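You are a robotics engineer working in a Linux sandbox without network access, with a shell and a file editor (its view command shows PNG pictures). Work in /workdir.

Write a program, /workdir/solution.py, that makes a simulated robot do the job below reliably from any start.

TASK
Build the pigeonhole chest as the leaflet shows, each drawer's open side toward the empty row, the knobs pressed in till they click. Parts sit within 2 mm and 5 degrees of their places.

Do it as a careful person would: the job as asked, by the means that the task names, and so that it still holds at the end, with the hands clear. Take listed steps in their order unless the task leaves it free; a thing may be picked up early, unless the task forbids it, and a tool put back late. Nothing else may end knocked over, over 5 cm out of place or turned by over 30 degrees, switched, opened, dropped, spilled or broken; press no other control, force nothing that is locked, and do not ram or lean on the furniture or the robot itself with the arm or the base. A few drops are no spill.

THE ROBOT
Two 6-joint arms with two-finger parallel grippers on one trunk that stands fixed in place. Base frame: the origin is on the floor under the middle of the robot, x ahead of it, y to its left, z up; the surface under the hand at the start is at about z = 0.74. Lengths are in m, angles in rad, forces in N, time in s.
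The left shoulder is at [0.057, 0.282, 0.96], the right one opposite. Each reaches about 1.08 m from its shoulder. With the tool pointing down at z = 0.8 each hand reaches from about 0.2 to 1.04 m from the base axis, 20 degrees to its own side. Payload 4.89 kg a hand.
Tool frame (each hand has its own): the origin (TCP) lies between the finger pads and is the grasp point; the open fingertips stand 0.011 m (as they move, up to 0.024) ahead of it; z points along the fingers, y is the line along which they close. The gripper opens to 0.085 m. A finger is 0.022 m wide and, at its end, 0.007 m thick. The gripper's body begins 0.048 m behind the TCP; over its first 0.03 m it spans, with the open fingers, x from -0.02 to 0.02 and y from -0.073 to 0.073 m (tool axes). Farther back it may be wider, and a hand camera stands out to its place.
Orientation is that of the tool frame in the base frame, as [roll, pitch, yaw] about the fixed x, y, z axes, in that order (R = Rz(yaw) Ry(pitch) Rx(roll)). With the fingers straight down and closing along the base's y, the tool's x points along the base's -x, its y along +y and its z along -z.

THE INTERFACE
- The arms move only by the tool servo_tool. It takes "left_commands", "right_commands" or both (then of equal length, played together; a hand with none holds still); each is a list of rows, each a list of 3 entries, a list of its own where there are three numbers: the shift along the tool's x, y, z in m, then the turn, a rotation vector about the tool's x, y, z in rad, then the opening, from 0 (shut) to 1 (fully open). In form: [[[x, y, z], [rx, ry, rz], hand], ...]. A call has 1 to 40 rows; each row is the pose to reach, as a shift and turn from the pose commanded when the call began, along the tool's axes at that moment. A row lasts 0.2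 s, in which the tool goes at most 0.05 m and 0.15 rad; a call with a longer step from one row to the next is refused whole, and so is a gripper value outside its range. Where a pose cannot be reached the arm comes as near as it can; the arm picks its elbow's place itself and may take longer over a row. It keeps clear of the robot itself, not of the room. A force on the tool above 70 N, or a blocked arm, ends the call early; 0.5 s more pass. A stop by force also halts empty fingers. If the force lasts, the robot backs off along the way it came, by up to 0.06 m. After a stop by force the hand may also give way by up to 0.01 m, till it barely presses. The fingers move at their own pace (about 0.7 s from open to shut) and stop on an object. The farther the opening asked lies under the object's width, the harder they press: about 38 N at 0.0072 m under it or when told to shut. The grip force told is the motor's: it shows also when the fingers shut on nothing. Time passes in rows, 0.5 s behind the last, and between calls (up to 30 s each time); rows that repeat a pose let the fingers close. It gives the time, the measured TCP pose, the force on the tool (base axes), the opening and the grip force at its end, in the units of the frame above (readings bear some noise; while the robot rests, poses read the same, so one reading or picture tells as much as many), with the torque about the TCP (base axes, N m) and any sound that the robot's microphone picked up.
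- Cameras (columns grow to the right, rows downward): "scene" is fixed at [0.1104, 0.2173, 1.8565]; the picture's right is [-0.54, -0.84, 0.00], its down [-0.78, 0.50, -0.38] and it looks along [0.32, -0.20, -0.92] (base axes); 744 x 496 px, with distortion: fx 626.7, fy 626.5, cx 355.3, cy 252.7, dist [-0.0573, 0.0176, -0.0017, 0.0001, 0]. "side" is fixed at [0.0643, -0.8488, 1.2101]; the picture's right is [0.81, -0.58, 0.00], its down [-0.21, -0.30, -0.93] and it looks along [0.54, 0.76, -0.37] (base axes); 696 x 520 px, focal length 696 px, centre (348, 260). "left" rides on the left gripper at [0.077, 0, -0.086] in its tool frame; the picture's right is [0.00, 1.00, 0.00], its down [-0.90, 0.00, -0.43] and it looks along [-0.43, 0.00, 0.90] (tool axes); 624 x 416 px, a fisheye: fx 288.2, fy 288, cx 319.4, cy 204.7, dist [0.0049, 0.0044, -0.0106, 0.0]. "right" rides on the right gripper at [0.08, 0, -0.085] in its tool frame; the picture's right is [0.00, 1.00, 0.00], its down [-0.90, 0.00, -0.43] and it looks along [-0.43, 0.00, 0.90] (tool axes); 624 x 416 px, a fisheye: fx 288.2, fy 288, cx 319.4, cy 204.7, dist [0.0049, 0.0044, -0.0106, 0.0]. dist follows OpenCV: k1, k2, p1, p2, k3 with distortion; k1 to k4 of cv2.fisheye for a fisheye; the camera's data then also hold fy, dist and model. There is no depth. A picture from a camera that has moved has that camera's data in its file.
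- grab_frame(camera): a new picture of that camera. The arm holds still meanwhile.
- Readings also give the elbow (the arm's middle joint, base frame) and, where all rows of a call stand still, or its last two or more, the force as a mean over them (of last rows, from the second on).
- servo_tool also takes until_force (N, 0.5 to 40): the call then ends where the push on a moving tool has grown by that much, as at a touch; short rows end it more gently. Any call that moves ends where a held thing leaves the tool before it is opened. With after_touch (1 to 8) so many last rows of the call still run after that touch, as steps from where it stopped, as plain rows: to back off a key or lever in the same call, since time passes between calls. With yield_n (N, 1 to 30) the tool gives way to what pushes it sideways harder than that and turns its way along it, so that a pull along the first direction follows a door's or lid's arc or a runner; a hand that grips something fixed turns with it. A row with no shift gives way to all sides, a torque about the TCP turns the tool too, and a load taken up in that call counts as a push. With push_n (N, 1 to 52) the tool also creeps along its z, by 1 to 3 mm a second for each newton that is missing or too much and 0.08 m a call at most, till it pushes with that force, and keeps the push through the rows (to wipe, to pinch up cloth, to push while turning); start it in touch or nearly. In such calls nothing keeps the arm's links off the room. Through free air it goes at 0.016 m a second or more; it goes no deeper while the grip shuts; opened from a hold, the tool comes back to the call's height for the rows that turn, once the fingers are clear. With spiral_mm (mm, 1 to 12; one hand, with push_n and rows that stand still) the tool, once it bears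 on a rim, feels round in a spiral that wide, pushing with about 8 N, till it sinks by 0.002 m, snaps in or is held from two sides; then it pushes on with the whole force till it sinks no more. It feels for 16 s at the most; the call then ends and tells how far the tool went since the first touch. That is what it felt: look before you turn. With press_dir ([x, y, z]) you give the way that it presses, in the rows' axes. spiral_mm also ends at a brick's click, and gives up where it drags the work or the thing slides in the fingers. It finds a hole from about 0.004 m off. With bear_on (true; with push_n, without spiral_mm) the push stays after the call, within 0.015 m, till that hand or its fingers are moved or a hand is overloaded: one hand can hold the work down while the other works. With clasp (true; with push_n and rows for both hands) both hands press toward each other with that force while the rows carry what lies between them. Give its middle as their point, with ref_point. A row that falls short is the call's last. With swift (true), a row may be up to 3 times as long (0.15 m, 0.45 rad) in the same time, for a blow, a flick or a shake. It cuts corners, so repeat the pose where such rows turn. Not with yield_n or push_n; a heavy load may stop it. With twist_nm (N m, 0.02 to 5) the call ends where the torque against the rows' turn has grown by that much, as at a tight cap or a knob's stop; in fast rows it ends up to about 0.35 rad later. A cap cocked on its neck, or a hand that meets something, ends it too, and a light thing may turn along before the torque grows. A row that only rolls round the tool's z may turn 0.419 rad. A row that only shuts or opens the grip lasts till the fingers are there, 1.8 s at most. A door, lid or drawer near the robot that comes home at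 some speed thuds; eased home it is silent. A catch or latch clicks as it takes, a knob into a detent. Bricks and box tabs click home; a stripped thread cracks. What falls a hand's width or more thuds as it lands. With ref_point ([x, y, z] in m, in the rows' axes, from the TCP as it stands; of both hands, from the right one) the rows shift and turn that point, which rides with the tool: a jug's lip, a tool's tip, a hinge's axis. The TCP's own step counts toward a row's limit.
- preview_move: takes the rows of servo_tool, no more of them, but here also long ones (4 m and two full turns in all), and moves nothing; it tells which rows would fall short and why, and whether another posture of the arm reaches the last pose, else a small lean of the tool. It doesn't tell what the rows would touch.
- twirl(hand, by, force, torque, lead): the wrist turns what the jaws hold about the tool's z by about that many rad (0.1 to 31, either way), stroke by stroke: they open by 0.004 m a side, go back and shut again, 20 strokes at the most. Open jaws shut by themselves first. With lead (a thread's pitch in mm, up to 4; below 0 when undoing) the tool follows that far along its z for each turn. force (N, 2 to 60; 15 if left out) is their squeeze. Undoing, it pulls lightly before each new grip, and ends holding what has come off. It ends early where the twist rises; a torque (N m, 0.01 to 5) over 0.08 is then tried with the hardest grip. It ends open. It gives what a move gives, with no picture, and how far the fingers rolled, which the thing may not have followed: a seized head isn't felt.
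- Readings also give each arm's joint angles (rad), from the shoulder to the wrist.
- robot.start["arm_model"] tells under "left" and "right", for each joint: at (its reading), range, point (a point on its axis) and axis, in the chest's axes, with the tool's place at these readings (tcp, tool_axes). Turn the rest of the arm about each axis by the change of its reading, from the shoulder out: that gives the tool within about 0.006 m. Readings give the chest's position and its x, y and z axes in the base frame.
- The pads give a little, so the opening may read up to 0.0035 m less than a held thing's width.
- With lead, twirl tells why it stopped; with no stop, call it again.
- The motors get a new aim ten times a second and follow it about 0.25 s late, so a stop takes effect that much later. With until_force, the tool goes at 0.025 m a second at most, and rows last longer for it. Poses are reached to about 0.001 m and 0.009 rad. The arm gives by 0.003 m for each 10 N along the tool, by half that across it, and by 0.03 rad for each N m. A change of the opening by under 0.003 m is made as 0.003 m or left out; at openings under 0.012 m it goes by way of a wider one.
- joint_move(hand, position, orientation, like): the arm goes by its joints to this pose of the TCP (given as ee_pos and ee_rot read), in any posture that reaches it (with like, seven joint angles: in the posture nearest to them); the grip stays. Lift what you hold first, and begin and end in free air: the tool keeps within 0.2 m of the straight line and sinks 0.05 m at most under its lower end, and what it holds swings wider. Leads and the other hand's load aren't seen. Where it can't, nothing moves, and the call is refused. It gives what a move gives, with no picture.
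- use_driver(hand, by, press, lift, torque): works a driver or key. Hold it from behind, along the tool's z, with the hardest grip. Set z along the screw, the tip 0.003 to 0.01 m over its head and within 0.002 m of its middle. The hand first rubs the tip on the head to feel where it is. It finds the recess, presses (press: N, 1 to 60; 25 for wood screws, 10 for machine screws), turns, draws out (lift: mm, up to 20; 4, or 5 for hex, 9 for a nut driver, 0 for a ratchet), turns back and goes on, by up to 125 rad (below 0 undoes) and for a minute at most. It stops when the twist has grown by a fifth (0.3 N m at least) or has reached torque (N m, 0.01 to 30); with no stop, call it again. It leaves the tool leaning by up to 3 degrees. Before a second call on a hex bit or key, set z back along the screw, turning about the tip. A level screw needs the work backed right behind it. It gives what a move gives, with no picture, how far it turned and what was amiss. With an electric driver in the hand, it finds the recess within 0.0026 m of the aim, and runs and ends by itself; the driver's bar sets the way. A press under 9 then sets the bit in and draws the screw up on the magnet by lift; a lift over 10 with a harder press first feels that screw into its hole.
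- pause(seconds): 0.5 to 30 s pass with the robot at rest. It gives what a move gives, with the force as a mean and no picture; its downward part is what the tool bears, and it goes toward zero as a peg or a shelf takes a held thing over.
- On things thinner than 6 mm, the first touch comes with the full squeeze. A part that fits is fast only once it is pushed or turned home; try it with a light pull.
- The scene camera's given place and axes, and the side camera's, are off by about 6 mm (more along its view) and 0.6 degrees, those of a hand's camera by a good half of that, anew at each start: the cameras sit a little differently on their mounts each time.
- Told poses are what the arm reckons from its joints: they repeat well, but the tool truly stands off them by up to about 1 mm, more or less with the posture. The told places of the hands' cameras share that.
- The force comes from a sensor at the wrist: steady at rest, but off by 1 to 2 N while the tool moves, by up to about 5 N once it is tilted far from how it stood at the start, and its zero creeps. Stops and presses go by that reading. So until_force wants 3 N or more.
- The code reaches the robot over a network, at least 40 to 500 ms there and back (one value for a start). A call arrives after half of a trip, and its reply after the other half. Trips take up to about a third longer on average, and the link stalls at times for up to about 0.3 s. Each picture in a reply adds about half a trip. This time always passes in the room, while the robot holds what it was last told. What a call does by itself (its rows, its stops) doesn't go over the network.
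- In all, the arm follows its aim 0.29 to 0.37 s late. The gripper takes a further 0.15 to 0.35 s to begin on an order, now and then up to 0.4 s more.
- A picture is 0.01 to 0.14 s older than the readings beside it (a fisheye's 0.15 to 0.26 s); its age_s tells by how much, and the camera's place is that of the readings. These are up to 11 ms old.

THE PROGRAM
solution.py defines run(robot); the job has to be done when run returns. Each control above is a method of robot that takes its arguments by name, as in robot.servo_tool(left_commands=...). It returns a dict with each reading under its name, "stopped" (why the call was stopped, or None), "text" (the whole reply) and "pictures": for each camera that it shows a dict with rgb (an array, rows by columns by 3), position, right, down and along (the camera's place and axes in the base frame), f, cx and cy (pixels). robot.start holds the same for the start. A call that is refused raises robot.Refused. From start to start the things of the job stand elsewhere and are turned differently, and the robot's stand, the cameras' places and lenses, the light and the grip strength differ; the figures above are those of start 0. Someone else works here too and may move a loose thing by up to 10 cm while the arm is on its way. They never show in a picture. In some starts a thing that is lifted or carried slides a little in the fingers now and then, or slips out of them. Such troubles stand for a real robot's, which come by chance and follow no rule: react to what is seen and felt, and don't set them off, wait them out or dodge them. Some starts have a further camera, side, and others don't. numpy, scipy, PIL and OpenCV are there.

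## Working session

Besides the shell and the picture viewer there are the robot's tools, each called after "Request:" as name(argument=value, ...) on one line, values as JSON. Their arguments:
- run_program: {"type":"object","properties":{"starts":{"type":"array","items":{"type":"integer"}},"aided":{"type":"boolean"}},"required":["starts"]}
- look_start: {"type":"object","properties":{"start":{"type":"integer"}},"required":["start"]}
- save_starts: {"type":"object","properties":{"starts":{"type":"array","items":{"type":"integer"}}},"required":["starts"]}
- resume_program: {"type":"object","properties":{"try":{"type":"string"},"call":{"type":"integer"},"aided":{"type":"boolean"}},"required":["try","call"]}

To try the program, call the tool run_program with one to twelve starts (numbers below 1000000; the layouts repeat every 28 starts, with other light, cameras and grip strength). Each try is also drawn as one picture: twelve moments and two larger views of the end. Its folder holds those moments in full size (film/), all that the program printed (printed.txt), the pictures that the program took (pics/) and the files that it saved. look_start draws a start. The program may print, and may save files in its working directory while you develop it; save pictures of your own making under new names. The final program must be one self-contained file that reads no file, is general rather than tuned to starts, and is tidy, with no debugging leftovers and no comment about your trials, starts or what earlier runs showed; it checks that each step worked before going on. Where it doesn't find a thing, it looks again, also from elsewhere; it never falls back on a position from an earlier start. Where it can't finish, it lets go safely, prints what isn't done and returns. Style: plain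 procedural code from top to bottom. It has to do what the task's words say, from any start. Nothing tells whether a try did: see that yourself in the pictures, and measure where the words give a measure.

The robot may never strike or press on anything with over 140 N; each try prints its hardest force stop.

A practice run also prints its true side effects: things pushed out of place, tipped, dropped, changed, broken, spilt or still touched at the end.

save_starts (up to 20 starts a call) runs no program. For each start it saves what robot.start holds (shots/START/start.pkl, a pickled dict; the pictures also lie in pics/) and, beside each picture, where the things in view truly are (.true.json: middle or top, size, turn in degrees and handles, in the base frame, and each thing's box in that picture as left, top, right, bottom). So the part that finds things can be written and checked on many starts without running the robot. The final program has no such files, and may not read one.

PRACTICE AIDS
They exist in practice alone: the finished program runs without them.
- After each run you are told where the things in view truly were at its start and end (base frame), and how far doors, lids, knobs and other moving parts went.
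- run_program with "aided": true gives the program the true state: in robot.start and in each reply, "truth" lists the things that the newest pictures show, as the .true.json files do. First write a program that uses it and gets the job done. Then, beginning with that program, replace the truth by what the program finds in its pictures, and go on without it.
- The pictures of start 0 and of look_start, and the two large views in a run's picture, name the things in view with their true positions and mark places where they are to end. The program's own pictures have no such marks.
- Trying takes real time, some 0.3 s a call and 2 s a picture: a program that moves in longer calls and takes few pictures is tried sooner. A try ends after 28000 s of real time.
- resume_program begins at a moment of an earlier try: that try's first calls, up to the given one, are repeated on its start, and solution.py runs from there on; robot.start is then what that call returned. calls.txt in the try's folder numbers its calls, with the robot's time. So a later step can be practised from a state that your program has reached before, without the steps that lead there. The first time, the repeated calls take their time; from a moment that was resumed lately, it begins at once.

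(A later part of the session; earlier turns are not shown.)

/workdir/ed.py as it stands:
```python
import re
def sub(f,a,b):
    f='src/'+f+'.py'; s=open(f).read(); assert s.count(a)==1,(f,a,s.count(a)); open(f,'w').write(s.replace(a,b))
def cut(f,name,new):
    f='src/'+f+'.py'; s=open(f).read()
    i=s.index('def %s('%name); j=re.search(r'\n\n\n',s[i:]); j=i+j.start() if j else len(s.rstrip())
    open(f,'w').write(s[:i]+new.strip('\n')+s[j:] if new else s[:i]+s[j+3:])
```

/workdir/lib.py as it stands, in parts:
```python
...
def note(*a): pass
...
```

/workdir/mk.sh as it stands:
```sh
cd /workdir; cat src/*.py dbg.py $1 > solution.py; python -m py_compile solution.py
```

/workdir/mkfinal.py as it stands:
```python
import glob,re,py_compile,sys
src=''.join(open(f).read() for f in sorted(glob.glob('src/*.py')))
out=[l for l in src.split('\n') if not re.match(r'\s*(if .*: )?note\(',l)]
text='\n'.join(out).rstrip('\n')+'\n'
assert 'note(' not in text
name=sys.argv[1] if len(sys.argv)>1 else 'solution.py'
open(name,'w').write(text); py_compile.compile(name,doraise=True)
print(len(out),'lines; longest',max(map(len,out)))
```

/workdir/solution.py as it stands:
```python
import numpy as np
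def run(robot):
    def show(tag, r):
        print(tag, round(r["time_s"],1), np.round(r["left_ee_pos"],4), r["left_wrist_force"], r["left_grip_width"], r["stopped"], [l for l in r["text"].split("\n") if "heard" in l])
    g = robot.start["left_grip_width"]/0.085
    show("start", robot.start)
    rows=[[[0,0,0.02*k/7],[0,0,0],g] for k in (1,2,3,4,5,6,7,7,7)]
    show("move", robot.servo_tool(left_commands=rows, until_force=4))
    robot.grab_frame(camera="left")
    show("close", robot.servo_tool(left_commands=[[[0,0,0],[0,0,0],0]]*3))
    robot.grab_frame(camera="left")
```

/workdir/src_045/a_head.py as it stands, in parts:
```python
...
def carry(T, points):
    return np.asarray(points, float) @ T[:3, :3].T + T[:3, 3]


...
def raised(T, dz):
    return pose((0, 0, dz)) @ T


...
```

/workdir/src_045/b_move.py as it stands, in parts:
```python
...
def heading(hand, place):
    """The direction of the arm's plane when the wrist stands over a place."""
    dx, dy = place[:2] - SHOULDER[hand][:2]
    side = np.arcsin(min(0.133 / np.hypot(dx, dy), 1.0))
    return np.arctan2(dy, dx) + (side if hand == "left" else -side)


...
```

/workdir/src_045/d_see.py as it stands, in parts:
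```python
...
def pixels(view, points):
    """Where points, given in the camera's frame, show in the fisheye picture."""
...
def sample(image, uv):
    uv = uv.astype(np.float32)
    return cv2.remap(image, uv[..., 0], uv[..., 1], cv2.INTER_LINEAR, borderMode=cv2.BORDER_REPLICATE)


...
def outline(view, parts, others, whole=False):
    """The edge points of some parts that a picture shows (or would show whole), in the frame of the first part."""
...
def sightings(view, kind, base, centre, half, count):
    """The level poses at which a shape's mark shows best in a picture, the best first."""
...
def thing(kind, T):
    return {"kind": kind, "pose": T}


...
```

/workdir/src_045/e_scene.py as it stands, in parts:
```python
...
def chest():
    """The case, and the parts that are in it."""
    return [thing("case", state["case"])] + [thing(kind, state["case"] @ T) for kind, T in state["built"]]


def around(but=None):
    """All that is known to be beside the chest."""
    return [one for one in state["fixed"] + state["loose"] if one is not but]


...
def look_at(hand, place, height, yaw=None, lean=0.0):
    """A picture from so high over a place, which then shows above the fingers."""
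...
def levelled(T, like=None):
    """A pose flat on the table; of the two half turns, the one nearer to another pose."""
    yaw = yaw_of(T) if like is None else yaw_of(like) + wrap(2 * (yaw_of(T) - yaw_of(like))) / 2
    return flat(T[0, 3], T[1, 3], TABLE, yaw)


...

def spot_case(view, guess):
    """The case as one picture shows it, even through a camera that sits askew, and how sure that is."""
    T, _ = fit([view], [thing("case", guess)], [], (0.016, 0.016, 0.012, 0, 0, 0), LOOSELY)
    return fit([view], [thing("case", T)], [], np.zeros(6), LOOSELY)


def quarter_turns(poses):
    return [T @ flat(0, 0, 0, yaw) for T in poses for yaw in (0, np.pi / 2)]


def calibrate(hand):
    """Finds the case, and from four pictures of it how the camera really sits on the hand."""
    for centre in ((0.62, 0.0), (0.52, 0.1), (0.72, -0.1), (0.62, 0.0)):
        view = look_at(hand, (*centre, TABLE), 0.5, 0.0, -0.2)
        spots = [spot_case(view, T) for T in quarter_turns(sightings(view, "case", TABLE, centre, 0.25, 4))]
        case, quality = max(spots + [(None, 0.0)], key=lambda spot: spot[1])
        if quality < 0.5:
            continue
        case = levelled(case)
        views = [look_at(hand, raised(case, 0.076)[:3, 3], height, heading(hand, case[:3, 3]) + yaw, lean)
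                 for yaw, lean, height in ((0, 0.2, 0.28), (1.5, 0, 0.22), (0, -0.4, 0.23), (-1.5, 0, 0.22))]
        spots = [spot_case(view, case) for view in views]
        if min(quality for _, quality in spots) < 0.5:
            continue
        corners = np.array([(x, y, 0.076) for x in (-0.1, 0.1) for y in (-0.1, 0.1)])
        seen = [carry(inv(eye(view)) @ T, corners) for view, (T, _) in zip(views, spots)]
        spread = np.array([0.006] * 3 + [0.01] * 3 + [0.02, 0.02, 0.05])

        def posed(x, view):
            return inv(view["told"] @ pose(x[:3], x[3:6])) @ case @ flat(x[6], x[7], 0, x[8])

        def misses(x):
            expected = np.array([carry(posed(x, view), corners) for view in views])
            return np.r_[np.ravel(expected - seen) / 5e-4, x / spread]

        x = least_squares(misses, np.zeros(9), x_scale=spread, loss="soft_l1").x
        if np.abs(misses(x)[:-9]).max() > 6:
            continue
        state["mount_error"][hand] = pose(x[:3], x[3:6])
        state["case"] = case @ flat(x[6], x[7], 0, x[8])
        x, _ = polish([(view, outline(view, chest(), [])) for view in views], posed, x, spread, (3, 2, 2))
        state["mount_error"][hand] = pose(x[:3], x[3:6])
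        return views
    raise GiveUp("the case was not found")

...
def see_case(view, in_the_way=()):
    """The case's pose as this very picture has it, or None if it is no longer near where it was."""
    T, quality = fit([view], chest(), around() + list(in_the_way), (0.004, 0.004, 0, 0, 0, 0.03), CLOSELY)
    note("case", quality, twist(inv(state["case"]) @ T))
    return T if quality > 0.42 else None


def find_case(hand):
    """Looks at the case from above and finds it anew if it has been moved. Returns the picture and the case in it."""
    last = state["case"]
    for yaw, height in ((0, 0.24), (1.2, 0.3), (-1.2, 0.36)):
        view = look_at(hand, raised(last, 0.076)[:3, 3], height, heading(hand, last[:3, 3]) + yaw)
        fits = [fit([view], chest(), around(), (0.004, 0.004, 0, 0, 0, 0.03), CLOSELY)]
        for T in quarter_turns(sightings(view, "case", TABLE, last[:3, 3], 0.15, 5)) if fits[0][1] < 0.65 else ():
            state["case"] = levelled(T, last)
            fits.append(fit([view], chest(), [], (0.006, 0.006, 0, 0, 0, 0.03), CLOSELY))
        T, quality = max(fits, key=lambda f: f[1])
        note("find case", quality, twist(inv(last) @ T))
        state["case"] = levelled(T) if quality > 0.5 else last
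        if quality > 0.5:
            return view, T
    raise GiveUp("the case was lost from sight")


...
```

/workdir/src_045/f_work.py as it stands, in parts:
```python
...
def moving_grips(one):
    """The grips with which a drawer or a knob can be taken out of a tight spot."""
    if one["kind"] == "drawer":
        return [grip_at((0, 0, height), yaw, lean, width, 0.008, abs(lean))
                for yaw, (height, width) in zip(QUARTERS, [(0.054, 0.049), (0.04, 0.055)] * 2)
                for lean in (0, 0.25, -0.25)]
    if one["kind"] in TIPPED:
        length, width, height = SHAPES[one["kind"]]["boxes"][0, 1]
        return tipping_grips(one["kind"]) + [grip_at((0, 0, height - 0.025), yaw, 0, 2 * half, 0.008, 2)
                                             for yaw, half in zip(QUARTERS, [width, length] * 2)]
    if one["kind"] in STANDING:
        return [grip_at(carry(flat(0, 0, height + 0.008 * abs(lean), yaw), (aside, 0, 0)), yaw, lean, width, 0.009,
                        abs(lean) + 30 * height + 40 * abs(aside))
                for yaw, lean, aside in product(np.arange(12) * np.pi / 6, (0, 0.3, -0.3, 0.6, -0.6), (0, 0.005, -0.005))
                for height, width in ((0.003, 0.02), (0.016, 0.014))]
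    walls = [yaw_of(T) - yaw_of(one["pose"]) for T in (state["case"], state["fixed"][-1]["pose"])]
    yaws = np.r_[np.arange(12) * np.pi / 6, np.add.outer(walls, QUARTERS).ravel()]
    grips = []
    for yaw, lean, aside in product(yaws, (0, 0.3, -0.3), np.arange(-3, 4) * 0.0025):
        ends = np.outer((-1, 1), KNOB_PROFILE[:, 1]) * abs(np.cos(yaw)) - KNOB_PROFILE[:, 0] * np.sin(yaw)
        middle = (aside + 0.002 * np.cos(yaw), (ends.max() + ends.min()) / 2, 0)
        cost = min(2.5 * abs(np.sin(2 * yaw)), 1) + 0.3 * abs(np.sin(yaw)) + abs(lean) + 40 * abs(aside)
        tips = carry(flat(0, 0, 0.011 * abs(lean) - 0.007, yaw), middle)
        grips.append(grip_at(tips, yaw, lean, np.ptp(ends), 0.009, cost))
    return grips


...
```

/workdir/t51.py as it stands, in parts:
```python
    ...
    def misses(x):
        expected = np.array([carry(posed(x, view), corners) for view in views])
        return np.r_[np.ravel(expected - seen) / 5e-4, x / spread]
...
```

```bash
cd /workdir; python - <<'E'
from ed import *
f='e_scene'
sub(f,'''def spot_case(view, guess):
    """The case as one picture shows it, even through a camera that sits askew, and how sure that is."""
    T, _ = fit([view], [thing("case", guess)], [], (0.016, 0.016, 0.012, 0, 0, 0), LOOSELY)
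    return fit([view], [thing("case", T)], [], np.zeros(6), LOOSELY)
''','''def fit_case(view, parts, others, spans, spread):
    """Like fit, but edges amid plain white, which an overexposed picture cannot show, do not count."""
    T, quality = fit([view], parts, others, spans, spread)
    uv = pixels(view, carry(inv(eye(view)) @ T, outline(view, parts, others)[:, :3]))
    white = (sample(cv2.erode(view["light"].min(2), np.ones((3, 3))), uv[None]) > 0.9).mean() if len(uv) else 0.0
    return T, quality / max(1 - white, 0.65)


def spot_case(view, guess):
    """The case as one picture shows it, even through a camera that sits askew, and how sure that is."""
    T, _ = fit([view], [thing("case", guess)], [], (0.016, 0.016, 0.012, 0, 0, 0), LOOSELY)
    return fit_case(view, [thing("case", T)], [], np.zeros(6), LOOSELY)
''')
E
python t51.py
```

```text
[np.float64(0.82), np.float64(0.91), np.float64(0.82), np.float64(0.9)]
  -1.8   -0.2    0.9   -3.2    1.4    0.7    0.1    0.5   -1.0 [1.03331425 0.73721118 1.08122927 1.15415724]
  -2.9   -0.8    0.8   -5.1    5.3   -0.0    0.2    0.5    1.1 0.7882412075996399  690.5  -82.1  740.0
   0 0.81   -0.3    0.3   -0.0   -0.0    0.7   -1.3
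   1 0.83    0.1   -0.1   -0.1   -0.9    0.3    0.6
   2 0.9   -0.1   -0.1   -0.1   -1.7    0.2    0.2
   3 0.82   -0.1    0.3    0.3    0.6    1.8   -0.9
   4 0.89    0.0    0.1   -0.1    1.1   -1.6   -0.1
   5 0.76   -0.2    0.0    0.4    0.1    0.3   -0.4
   6 0.8   -1.0   -0.8    0.9    1.4    1.5   -2.4
   7 0.61   -0.1   -0.8    0.3    0.4   -0.1    0.1
   8 0.97    0.6    0.0    0.8    0.2    0.5   -0.1
[np.float64(0.62), np.float64(0.63), np.float64(0.71), np.float64(0.76)]
   2.1   -2.5   -1.2    1.6    3.1    5.1    0.1    0.5   -0.5 [4.73107178 7.35793584 2.79106548 2.82044336]
   2.0   -1.5   -1.4    5.9    2.9    4.2   -0.0    0.3    0.8 0.4845626950263977  690.3  -82.0  740.0
   9 0.58   -0.7   -0.3   -0.4    0.6   -0.4    2.9
   10 0.53   -0.6   -0.5    0.1    0.6   -0.7    3.1
   11 0.51   -0.4    0.5    0.6    0.4    0.1    1.1
   12 0.66   -0.2   -0.2   -0.4   -2.1   -0.2   -0.6
   13 0.69   -0.1    0.4   -0.3    0.8    1.3    0.0
   14 0.67   -0.1   -0.2    0.2   -1.0    0.1    0.2
   15 0.72    0.3    0.2    0.6    1.0   -1.1   -2.0
   16 0.49   -0.4    0.0   -0.3    0.2   -0.6    5.0
```

```bash
cd /workdir; python - <<'E'
from ed import *
f='e_scene'
sub(f,'''def calibrate(hand):
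    """Finds the case, and from four pictures of it how the camera really sits on the hand."""
    for centre in ((0.62, 0.0), (0.52, 0.1), (0.72, -0.1), (0.62, 0.0)):
        view = look_at(hand, (*centre, TABLE), 0.5, 0.0, -0.2)
        spots = [spot_case(view, T) for T in quarter_turns(sightings(view, "case", TABLE, centre, 0.25, 4))]
        case, quality = max(spots + [(None, 0.0)], key=lambda spot: spot[1])
        if quality < 0.5:
            continue
        case = levelled(case)
        views = [look_at(hand, raised(case, 0.076)[:3, 3], height, heading(hand, case[:3, 3]) + yaw, lean)
                 for yaw, lean, height in ((0, 0.2, 0.28), (1.5, 0, 0.22), (0, -0.4, 0.23), (-1.5, 0, 0.22))]
        spots = [spot_case(view, case) for view in views]
        if min(quality for _, quality in spots) < 0.5:
            continue
''','''def guesses_of_case(hand):
    """Where the case may stand: where the other hand has seen it, then as pictures from high above show it."""
    if "case" in state:
        yield state["case"]
    for centre in ((0.62, 0.0), (0.52, 0.1), (0.72, -0.1), (0.72, 0.1), (0.52, -0.1)):
        view = look_at(hand, (*centre, TABLE), 0.5, 0.0, -0.2)
        spots = [spot_case(view, T) for T in quarter_turns(sightings(view, "case", TABLE, centre, 0.25, 4))]
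        case, quality = max(spots + [(None, 0.0)], key=lambda spot: spot[1])
        if quality > 0.45:
            yield levelled(case)


def calibrate(hand):
    """Finds the case, and from four pictures of it how the camera really sits on the hand."""
    for guess in guesses_of_case(hand):
        views = [look_at(hand, raised(guess, 0.076)[:3, 3], height, heading(hand, guess[:3, 3]) + yaw, lean)
                 for yaw, lean, height in ((0, 0.2, 0.28), (1.5, 0, 0.22), (0, -0.4, 0.23), (-1.5, 0, 0.22))]
        options = [(case, [spot_case(view, case) for view in views]) for case in quarter_turns([guess])]
        case, spots = max(options, key=lambda option: sum(quality for _, quality in option[1]))
        note("calibrate", hand, *[np.array([q for _, q in option[1]]) for option in options])
        if min(quality for _, quality in spots) < 0.5:
            continue
''')
sub(f,'''        if np.abs(misses(x)[:-9]).max() > 6:''','''        if np.abs(misses(x)[:-9]).max() > 12:''')
sub(f,'''    T, quality = fit([view], chest(), around() + list(in_the_way), (0.004, 0.004, 0, 0, 0, 0.03), CLOSELY)''','''    T, quality = fit_case(view, chest(), around() + list(in_the_way), (0.004, 0.004, 0, 0, 0, 0.03), CLOSELY)''')
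sub(f,'''        fits = [fit([view], chest(), around(), (0.004, 0.004, 0, 0, 0, 0.03), CLOSELY)]''','''        fits = [fit_case(view, chest(), around(), (0.004, 0.004, 0, 0, 0, 0.03), CLOSELY)]''')
sub(f,'''            fits.append(fit([view], chest(), [], (0.006''','''            fits.append(fit_case(view, chest(), [], (0.006''')
sub('f_work','''                for yaw, lean, aside in product(np.arange(12) * np.pi / 6, (0, 0.3, -0.3, 0.6, -0.6), (0, 0.005, -0.005))
''','''                for yaw, lean in product(np.arange(12) * np.pi / 6, (0, 0.3, -0.3, 0.6, -0.6))
                for aside in (0, 0.005, -0.005)
''')
E
sh mk.sh; python mkfinal.py /tmp/f.py
```

```text
1790 lines; longest 121
```

Request:
run_program(starts=[205])

```text
start 205: the program ran to its end; ended at 1760 s after 720 calls; force stops 0; side effects: none; picture: runs/049_start205/film.png
truly, at the start (base frame, m): pigeonhole case middle [0.69, -0.081, 0.782], turned -83.0 degrees; slotted shelf middle [0.66, 0.17, 0.781], turned -90.0 degrees; slotted shelf middle [0.7, 0.17, 0.781], turned -90.0 degrees; slotted upright middle [0.74, 0.17, 0.781], turned -90.0 degrees; slotted upright middle [0.78, 0.17, 0.781], turned -90.0 degrees; small drawer middle [0.799, -0.416, 0.775], turned -94.0 degrees; small drawer middle [0.56, -0.548, 0.775], turned 135.0 degrees; small drawer middle [0.765, -0.622, 0.775], turned 143.0 degrees; small drawer middle [0.668, -0.272, 0.775], turned 12.0 degrees; small drawer middle [0.677, -0.42, 0.775], turned -105.0 degrees; small drawer middle [0.561, -0.252, 0.775], turned 89.0 degrees; edge strip middle [0.531, -0.039, 0.745], turned -78.0 degrees; edge strip middle [0.488, -0.326, 0.745], turned -96.0 degrees; maple knob middle [0.679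, 0.344, 0.75], turned 120.0 degrees; maple knob middle [0.609, 0.069, 0.75], turned 3.0 degrees; maple knob middle [0.54, 0.348, 0.75], turned -32.0 degrees
truly, at the end (base frame, m): pigeonhole case middle [0.691, -0.082, 0.782], turned -83.0 degrees; slotted shelf middle [0.719, -0.079, 0.781], turned -83.0 degrees; slotted shelf middle [0.663, -0.086, 0.781], turned -83.0 degrees; slotted upright middle [0.694, -0.113, 0.781], turned 7.0 degrees; slotted upright middle [0.687, -0.052, 0.781], turned 7.0 degrees; small drawer middle [0.754, -0.137, 0.781], turned -83.0 degrees; small drawer middle [0.698, -0.144, 0.781], turned -83.0 degrees; small drawer middle [0.691, -0.082, 0.781], turned -83.0 degrees; small drawer middle [0.683, -0.02, 0.781], turned -83.0 degrees; small drawer middle [0.746, -0.076, 0.781], turned -83.0 degrees; small drawer middle [0.739, -0.014, 0.781], turned -83.0 degrees; edge strip middle [0.602, -0.093, 0.821], turned -83.0 degrees; edge strip middle [0.78, -0.071, 0.821], turned -83.0 degrees; maple knob middle [0.754, -0.137, 0.823], turned 141.0 degrees; maple knob middle [0.683, -0.02, 0.823], turned 155.0 degrees; maple knob middle [0.746, -0.076, 0.823], turned 141.0 degrees
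Trouble with the knob: the part is not where it was.
```

```bash
cd /workdir; awk 'length>120{print FILENAME": "$0}' /tmp/f.py; grep -E "calibrate|stock|MISHAP|RETHINK|DONE" runs/049_start205/log.txt | cut -c1-200; grep " case " runs/049_start205/log.txt | awk '{print $4}' | sort -n | head -12 | tr '\n' ' '; echo; grep -E "in hand" runs/049_start205/log.txt | awk '{print $5}' | sort -n | head -12 | tr '\n' ' '; grep -E "hover" runs/049_start205/log.txt | cut -c1-70
```

```text
/tmp/f.py:     """Presses on a part with shut fingers till it sits at its height; a knob has to click too. False if none is felt."""
  25 v4 calibrate right [0.85 0.92 0.83 0.87] [0.44 0.48 0.49 0.50]
  63 v12 calibrate left [0.61 0.68 0.73 0.64] [0.48 0.46 0.41 0.46]
  78 v16 stock drawer 6 0.93(560,-253) 0.92(798,-417) 0.77(764,-624) 0.75(676,-420) 0.69(669,-274) 0.66(560,-548)
  78 v16 stock strip 2 0.77(488,-326) 0.77(531,-40)
  78 v16 stock knob 6 1.00(534,350) 0.96(500,122) 0.93(682,337) 0.93(479,318) 0.88(601,67) 0.84(947,165)
 991 v122 stock knob 6 1.00(499,122) 0.98(683,336) 0.97(480,317) 0.93(535,350) 0.75(947,163) 0.73(602,68)
1198 v146 stock knob 4 0.97(480,317) 0.76(626,360) 0.75(947,163) 0.73(602,68)
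1206 v147 MISHAP the part is not where it was
1223 v150 stock knob 4 0.94(479,318) 0.86(626,360) 0.75(947,163) 0.73(602,68)
1360 v159 stock knob 3 0.75(947,163) 0.74(539,359) 0.73(602,68)
1469 v174 stock knob 2 0.89(900,295) 0.73(602,68) 0.39 head(934,277)
1680 v221 stock knob 1 0.76(604,357)
1755 v232 DONE
case 0.3741 0.3792 0.398 0.3984 0.4064 0.4089 0.415 0.4179 0.4209 0.4263 0.4267 
0.3232 0.3436 0.3439 0.3561 0.3639 0.3688 0.3697 0.3699 0.3741 0.3779 0.3788 0.3822  114 v17 hover shelf 0.8904 0.8904 1 [-0.8 0.1 0.0 -0.1 -0.1 -1.7]
 184 v26 hover shelf 0.9217 0.9217 1 [-0.6 0.4 0.0 -0.0 -0.0 -1.0]
 252 v33 hover upright 0.7617 0.7617 1 [0.3 0.2 -0.1 -0.0 0.2 -0.5]
 330 v42 hover upright 0.5864 0.5864 1 [0.1 0.3 -0.0 0.0 -0.1 1.6]
 405 v49 hover strip 0.9326 0.9326 1 [-0.5 -0.7 -0.2 -0.0 0.2 -7.4]
 471 v56 hover strip 0.6478 0.6478 1 [-0.2 0.4 0.0 0.0 -0.8 5.9]
 549 v66 hover drawer 0.7604 0.7604 1 [0.4 -2.0 -0.1 0.3 0.4 7.4]
 622 v74 hover drawer 0.7249 0.7249 1 [-0.2 0.1 -0.1 -0.3 0.0 5.5]
 686 v82 hover drawer 0.844 0.844 1 [0.1 0.7 -0.3 -0.5 0.1 0.7]
 758 v92 hover drawer 0.7354 0.7354 1 [1.1 -1.2 -0.1 -0.5 0.1 2.5]
 829 v100 hover drawer 0.8246 0.8246 1 [0.5 -1.7 -0.1 0.2 0.3 -3.5]
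 901 v108 hover drawer 0.8442 0.8442 1 [0.4 -1.1 -0.2 0.1 0.6 -1.3]
1014 v123 hover knob 0.4286 0.8571 1 [0.5 -0.9 0.1 0.1 4.6 -7.5]
1087 v132 hover knob 0.4384 0.7755 1 [-0.8 0.4 -1.1 3.6 -272.1 23.4]
1174 v145 hover knob 0.5449 0.9101 1 [-0.2 -0.8 -1.0 44.4 -263.9 29.9]
1206 v147 hover knob 0.3559 0 1 [0.3 -0.3 0.2 -8.1 -0.2 -7.1]
1257 v151 hover knob 0.5015 0 1 [0.4 -0.5 -0.4 -2.6 1.0 -18.7]
1333 v158 hover knob 0.5053 0.5802 1 [-0.7 1.3 -0.2 10.9 1.1 -32.1]
1368 v160 hover knob 0.6022 0.7775 1 [0.3 -0.7 0.2 -5.5 1.6 1.3]
1445 v173 hover knob 0.7269 0.7742 1 [-0.3 -2.6 -1.5 -35.4 -261.9 -87.
1479 v175 hover knob 0.5319 0.6859 1 [0.3 0.2 -0.6 10.3 -268.2 -33.8]
1646 v220 hover knob 0.5095 0.9057 1 [0.2 -0.3 -0.7 -17.1 -262.4 38.1]
1687 v222 hover knob 0.5523 0 1 [0.0 -0.5 -0.7 -1.4 -269.0 -47.8]
```

```bash
cd /workdir; python - <<'E'
from ed import *
sub('g_fit','''"""Presses on a part with shut fingers till it sits at its height; a knob has to click too. False if none is felt."""''','''"""Presses a part to its height with shut fingers; a knob has to click too. False if no part is felt there."""''')
E
for r in 021_start131 022_start140 035_start165; do echo == $r; grep -m1 -B4 -A4 "did not close" runs/$r/log.txt | cut -c1-170; done; cat runs/036_start177/printed.txt runs/038_start199/printed.txt; echo; for f in runs/0[2-4]*/log.txt; do grep -H -m1 -B1 "not where it was\|not as it was" $f | head -1 | cut -c1-130; done
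```

```text
== 021_start131
 460 v54 PRESSED strip 0 -0.863 
 462 v54 PLAN strip left 3.208 [0.54 0.01 0.74 -0.00 -0.00 -1.54] [-0.07 0.00 0.03 0.00 3.14 0.00]
 468 v55 hover strip 0.8686 0.8686 1 [0.7 0.2 -0.1 -0.0 0.1 -1.3]
 475 v55 closed 0 20.2 [0.80 0.50 -0.20]
 478 v55 MISHAP the fingers did not close on the part
 482 v56 find case 0.7675 [-1.3 0.3 -0.1 3.1 7.1 0.6]
 490 v58 stock strip 1 0.92(522,-42)
 490 v58 stock drawer 6 0.95(712,-215) 0.90(583,-442) 0.87(732,-353) 0.84(544,-238) 0.84(689,-474) 0.81(481,-515)
 490 v58 stock knob 6 1.00(452,277) 1.00(432,225) 0.96(622,397) 0.96(555,334) 0.92(778,198) 0.87(718,102)
== 022_start140
 477 v73 PRESSED upright 0 -0.763 
 479 v73 PLAN strip left [0.44 -0.30 0.74 -0.00 -0.00 -1.55] [-0.00 0.00 0.03 0.00 3.14 0.00]
 484 v74 hover strip 0.9322 0.9322 1 [-0.6 -0.5 0.1 -0.0 -0.4 -13.5]
 491 v74 closed 0 23.7 [-0.50 -0.20 0.50]
 494 v74 MISHAP the fingers did not close on the part
 506 v75 find case 0.7482 [-0.8 1.2 -0.3 2.3 2.2 4.3]
 515 v77 stock strip 2 0.94(450,85) 0.73(364,-254) 0.45(595,-550)
 515 v77 stock drawer 6 0.97(718,-412) 0.96(537,-315) 0.86(445,-122) 0.86(673,-123) 0.83(547,-129) 0.78(636,-280)
 515 v77 stock knob 6 1.00(394,225) 0.99(505,433) 0.97(385,357) 0.96(439,490) 0.84(379,168) 0.79(510,216)
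== 035_start165
 438 v54 PRESSED strip 0 -1.263 
 440 v54 PLAN strip right [0.42 0.06 0.74 -0.00 0.00 1.49] [0.09 0.00 0.03 0.00 3.14 0.00]
 451 v55 hover strip 0.7562 0.6242 0.5778 [-0.6 1.1 -0.0 -0.0 -0.0 0.3]
 458 v55 closed 0 26.7 [-0.10 0.20 1.40]
 461 v55 MISHAP the fingers did not close on the part
 472 v56 find case 0.841 [0.7 0.9 -0.4 4.3 -0.1 -0.5]
 479 v58 stock strip 1 0.90(399,-21) 0.45(746,99) 0.43(335,-108)
 479 v58 stock drawer 6 1.00(453,-188) 0.98(562,-505) 0.92(574,-403) 0.87(725,-268) 0.86(596,-179) 0.77(416,-373)
 479 v58 stock knob 6 1.00(415,396) 1.00(547,465) 0.97(730,244) 0.83(489,172) 0.78(361,271) 0.75(519,240)
Trouble with the strip: the fingers did not close on the part.
Trouble with the knob: the part slipped out of the fingers.
Trouble with the knob: the knob has turned in the fingers.
Trouble with the strip: the fingers did not close on the part.
Trouble with the drawer: the part slipped out of the fingers.

runs/021_start121/log.txt- 393 v52 hover strip 0.09292 0 1 [-1.9 -6.9 -0.0 0.0 -0.0 -9.1]
runs/021_start126/log.txt- 959 v112 hover drawer 0.09534 0 1 [0.00 -0.01 -0.00 0.00 0.00 1.59]
runs/021_start127/log.txt- 546 v65 hover drawer 0.07705 0 1 [0.6 7.2 0.0 0.1 0.0 83.8]
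runs/021_start130/log.txt-1299 v161 hover knob 0.3497 0.2215 0.5333 [1.1 -0.7 -0.5 -20.1 -267.0 121.3]
runs/021_start132/log.txt-1302 v160 hover knob 0.6048 0.2199 1 [1.1 0.0 -0.0 -0.0 1.0 -6.0]
runs/021_start137/log.txt- 649 v77 hover drawer 0.174 0 1 [0.00 0.00 0.00 0.00 -0.00 1.65]
runs/021_start139/log.txt- 562 v67 hover drawer 0.09297 0 1 [0.00 -0.00 -0.00 0.00 -0.00 1.53]
runs/022_start142/log.txt-1074 v133 hover knob 0.06358 0 1 [-1.7 0.7 1.2 0.8 266.6 6.0]
runs/022_start143/log.txt-1279 v147 hover knob 0.1228 0 0.4427 [-1.2 -0.9 1.2 -5.1 265.0 -38.1]
runs/022_start146/log.txt-1078 v137 hover knob 0.09916 0 1 [-1.0 1.2 0.0 0.0 1.8 -65.3]
runs/022_start149/log.txt- 591 v65 hover drawer 0.03817 0 1 [-0.01 0.00 0.00 -0.00 -0.00 1.55]
runs/023_start152/log.txt- 686 v83 hover drawer 0.05288 0 1 [0.00 0.00 -0.00 0.00 0.00 1.59]
runs/023_start153/log.txt-1587 v187 hover knob 0.4334 0 0.2991 [0.2 -0.0 -0.7 -12.6 -265.9 14.7]
runs/023_start158/log.txt-1403 v143 hover knob 0.4683 0.1948 0.4222 [0.7 -0.1 -0.0 -38.6 -265.1 144.0]
runs/023_start160/log.txt- 594 v77 hover drawer 0.1236 0 1 [5.1 1.6 -0.0 -0.2 0.1 -75.8]
runs/023_start162/log.txt- 692 v78 hover drawer 0.05738 0 1 [0.01 0.01 0.00 0.00 0.00 1.64]
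runs/024_start0/log.txt- 970 v100 hover drawer 0.03923 0 1 [2.8 -2.1 0.0 0.0 0.0 -24.6]
runs/024_start1/log.txt- 780 v83 PRESSED drawer 0 -0.163 
runs/024_start10/log.txt-1161 v145 stock knob 6 0.97(783,489) 0.83(615,303) 0.78(523,473) 0.76(620,256) 0.70(833,357)
runs/024_start11/log.txt- 652 v72 hover strip 0.3422 0 1 [-4.8 -5.6 0.0 -0.0 0.0 -7.0]
runs/024_start2/log.txt- 754 v105 hover drawer 0.03495 0 1 [-0.00 0.01 0.00 0.00 0.00 1.52]
runs/024_start5/log.txt- 833 v78 hover strip 0.1435 0.1435 1 [-1.4 5.4 -0.0 -0.0 -0.0 31.8]
runs/024_start6/log.txt-2485 v254 hover knob 0.2147 0 1 [2.1 1.5 0.1 -1.1 263.2 -8.3]
runs/024_start8/log.txt- 949 v96 hover strip 0.3427 0 1 [2.8 -2.9 -0.2 0.0 -0.1 0.2]
runs/024_start9/log.txt- 657 v75 hover strip 0.3173 0.3173 0.8222 [-5.4 -4.2 -0.0 0.0 0.0 0.9]
runs/031_start6/log.txt-2441 v83 hover knob 0.07692 0 1 [-1.0 1.8 1.0 35.4 264.9 263.9]
runs/035_start167/log.txt- 728 v97 hover drawer 0.04839 0 1 [5.8 -2.4 0.0 0.0 0.0 0.7]
runs/035_start169/log.txt- 907 v103 hover drawer 0.1552 0 1 [0.00 0.00 0.00 0.00 0.00 1.55]
runs/035_start171/log.txt-1191 v152 hover knob 0.4075 0 0.3282 [-0.4 -1.7 0.9 -7.6 265.0 -56.4]
runs/045_start200/log.txt- 841 v87 hover drawer 0.06718 0 1 [-0.01 0.00 -0.00 0.00 -0.00 1.61]
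runs/045_start202/log.txt-2002 v201 hover knob 0 0 1 [-0.0 -0.0 -0.0 -0.0 0.1 0.0]
runs/045_start207/log.txt- 565 v67 hover drawer 0.06176 0 1 [0.00 -0.01 0.00 0.00 -0.00 1.64]
runs/045_start208/log.txt- 906 v99 hover drawer 0.05005 0 1 [2.3 -3.1 0.0 -0.0 0.0 13.3]
runs/045_start209/log.txt-1835 v173 hover knob 0.4466 0.252 0.4622 [1.1 1.0 0.2 -0.9 -265.9 -9.5]
runs/049_start205/log.txt-1206 v147 hover knob 0.3559 0 1 [0.3 -0.3 0.2 -8.1 -0.2 -7.1]
```

```bash
cd /workdir; python mkfinal.py; rm -rf src_050; cp -r src src_050; cp solution.py final_050.py; python -m pyflakes solution.py 2>/dev/null; grep -n "_tb\|pickle\|open(" solution.py
```

```text
1790 lines; longest 120
```

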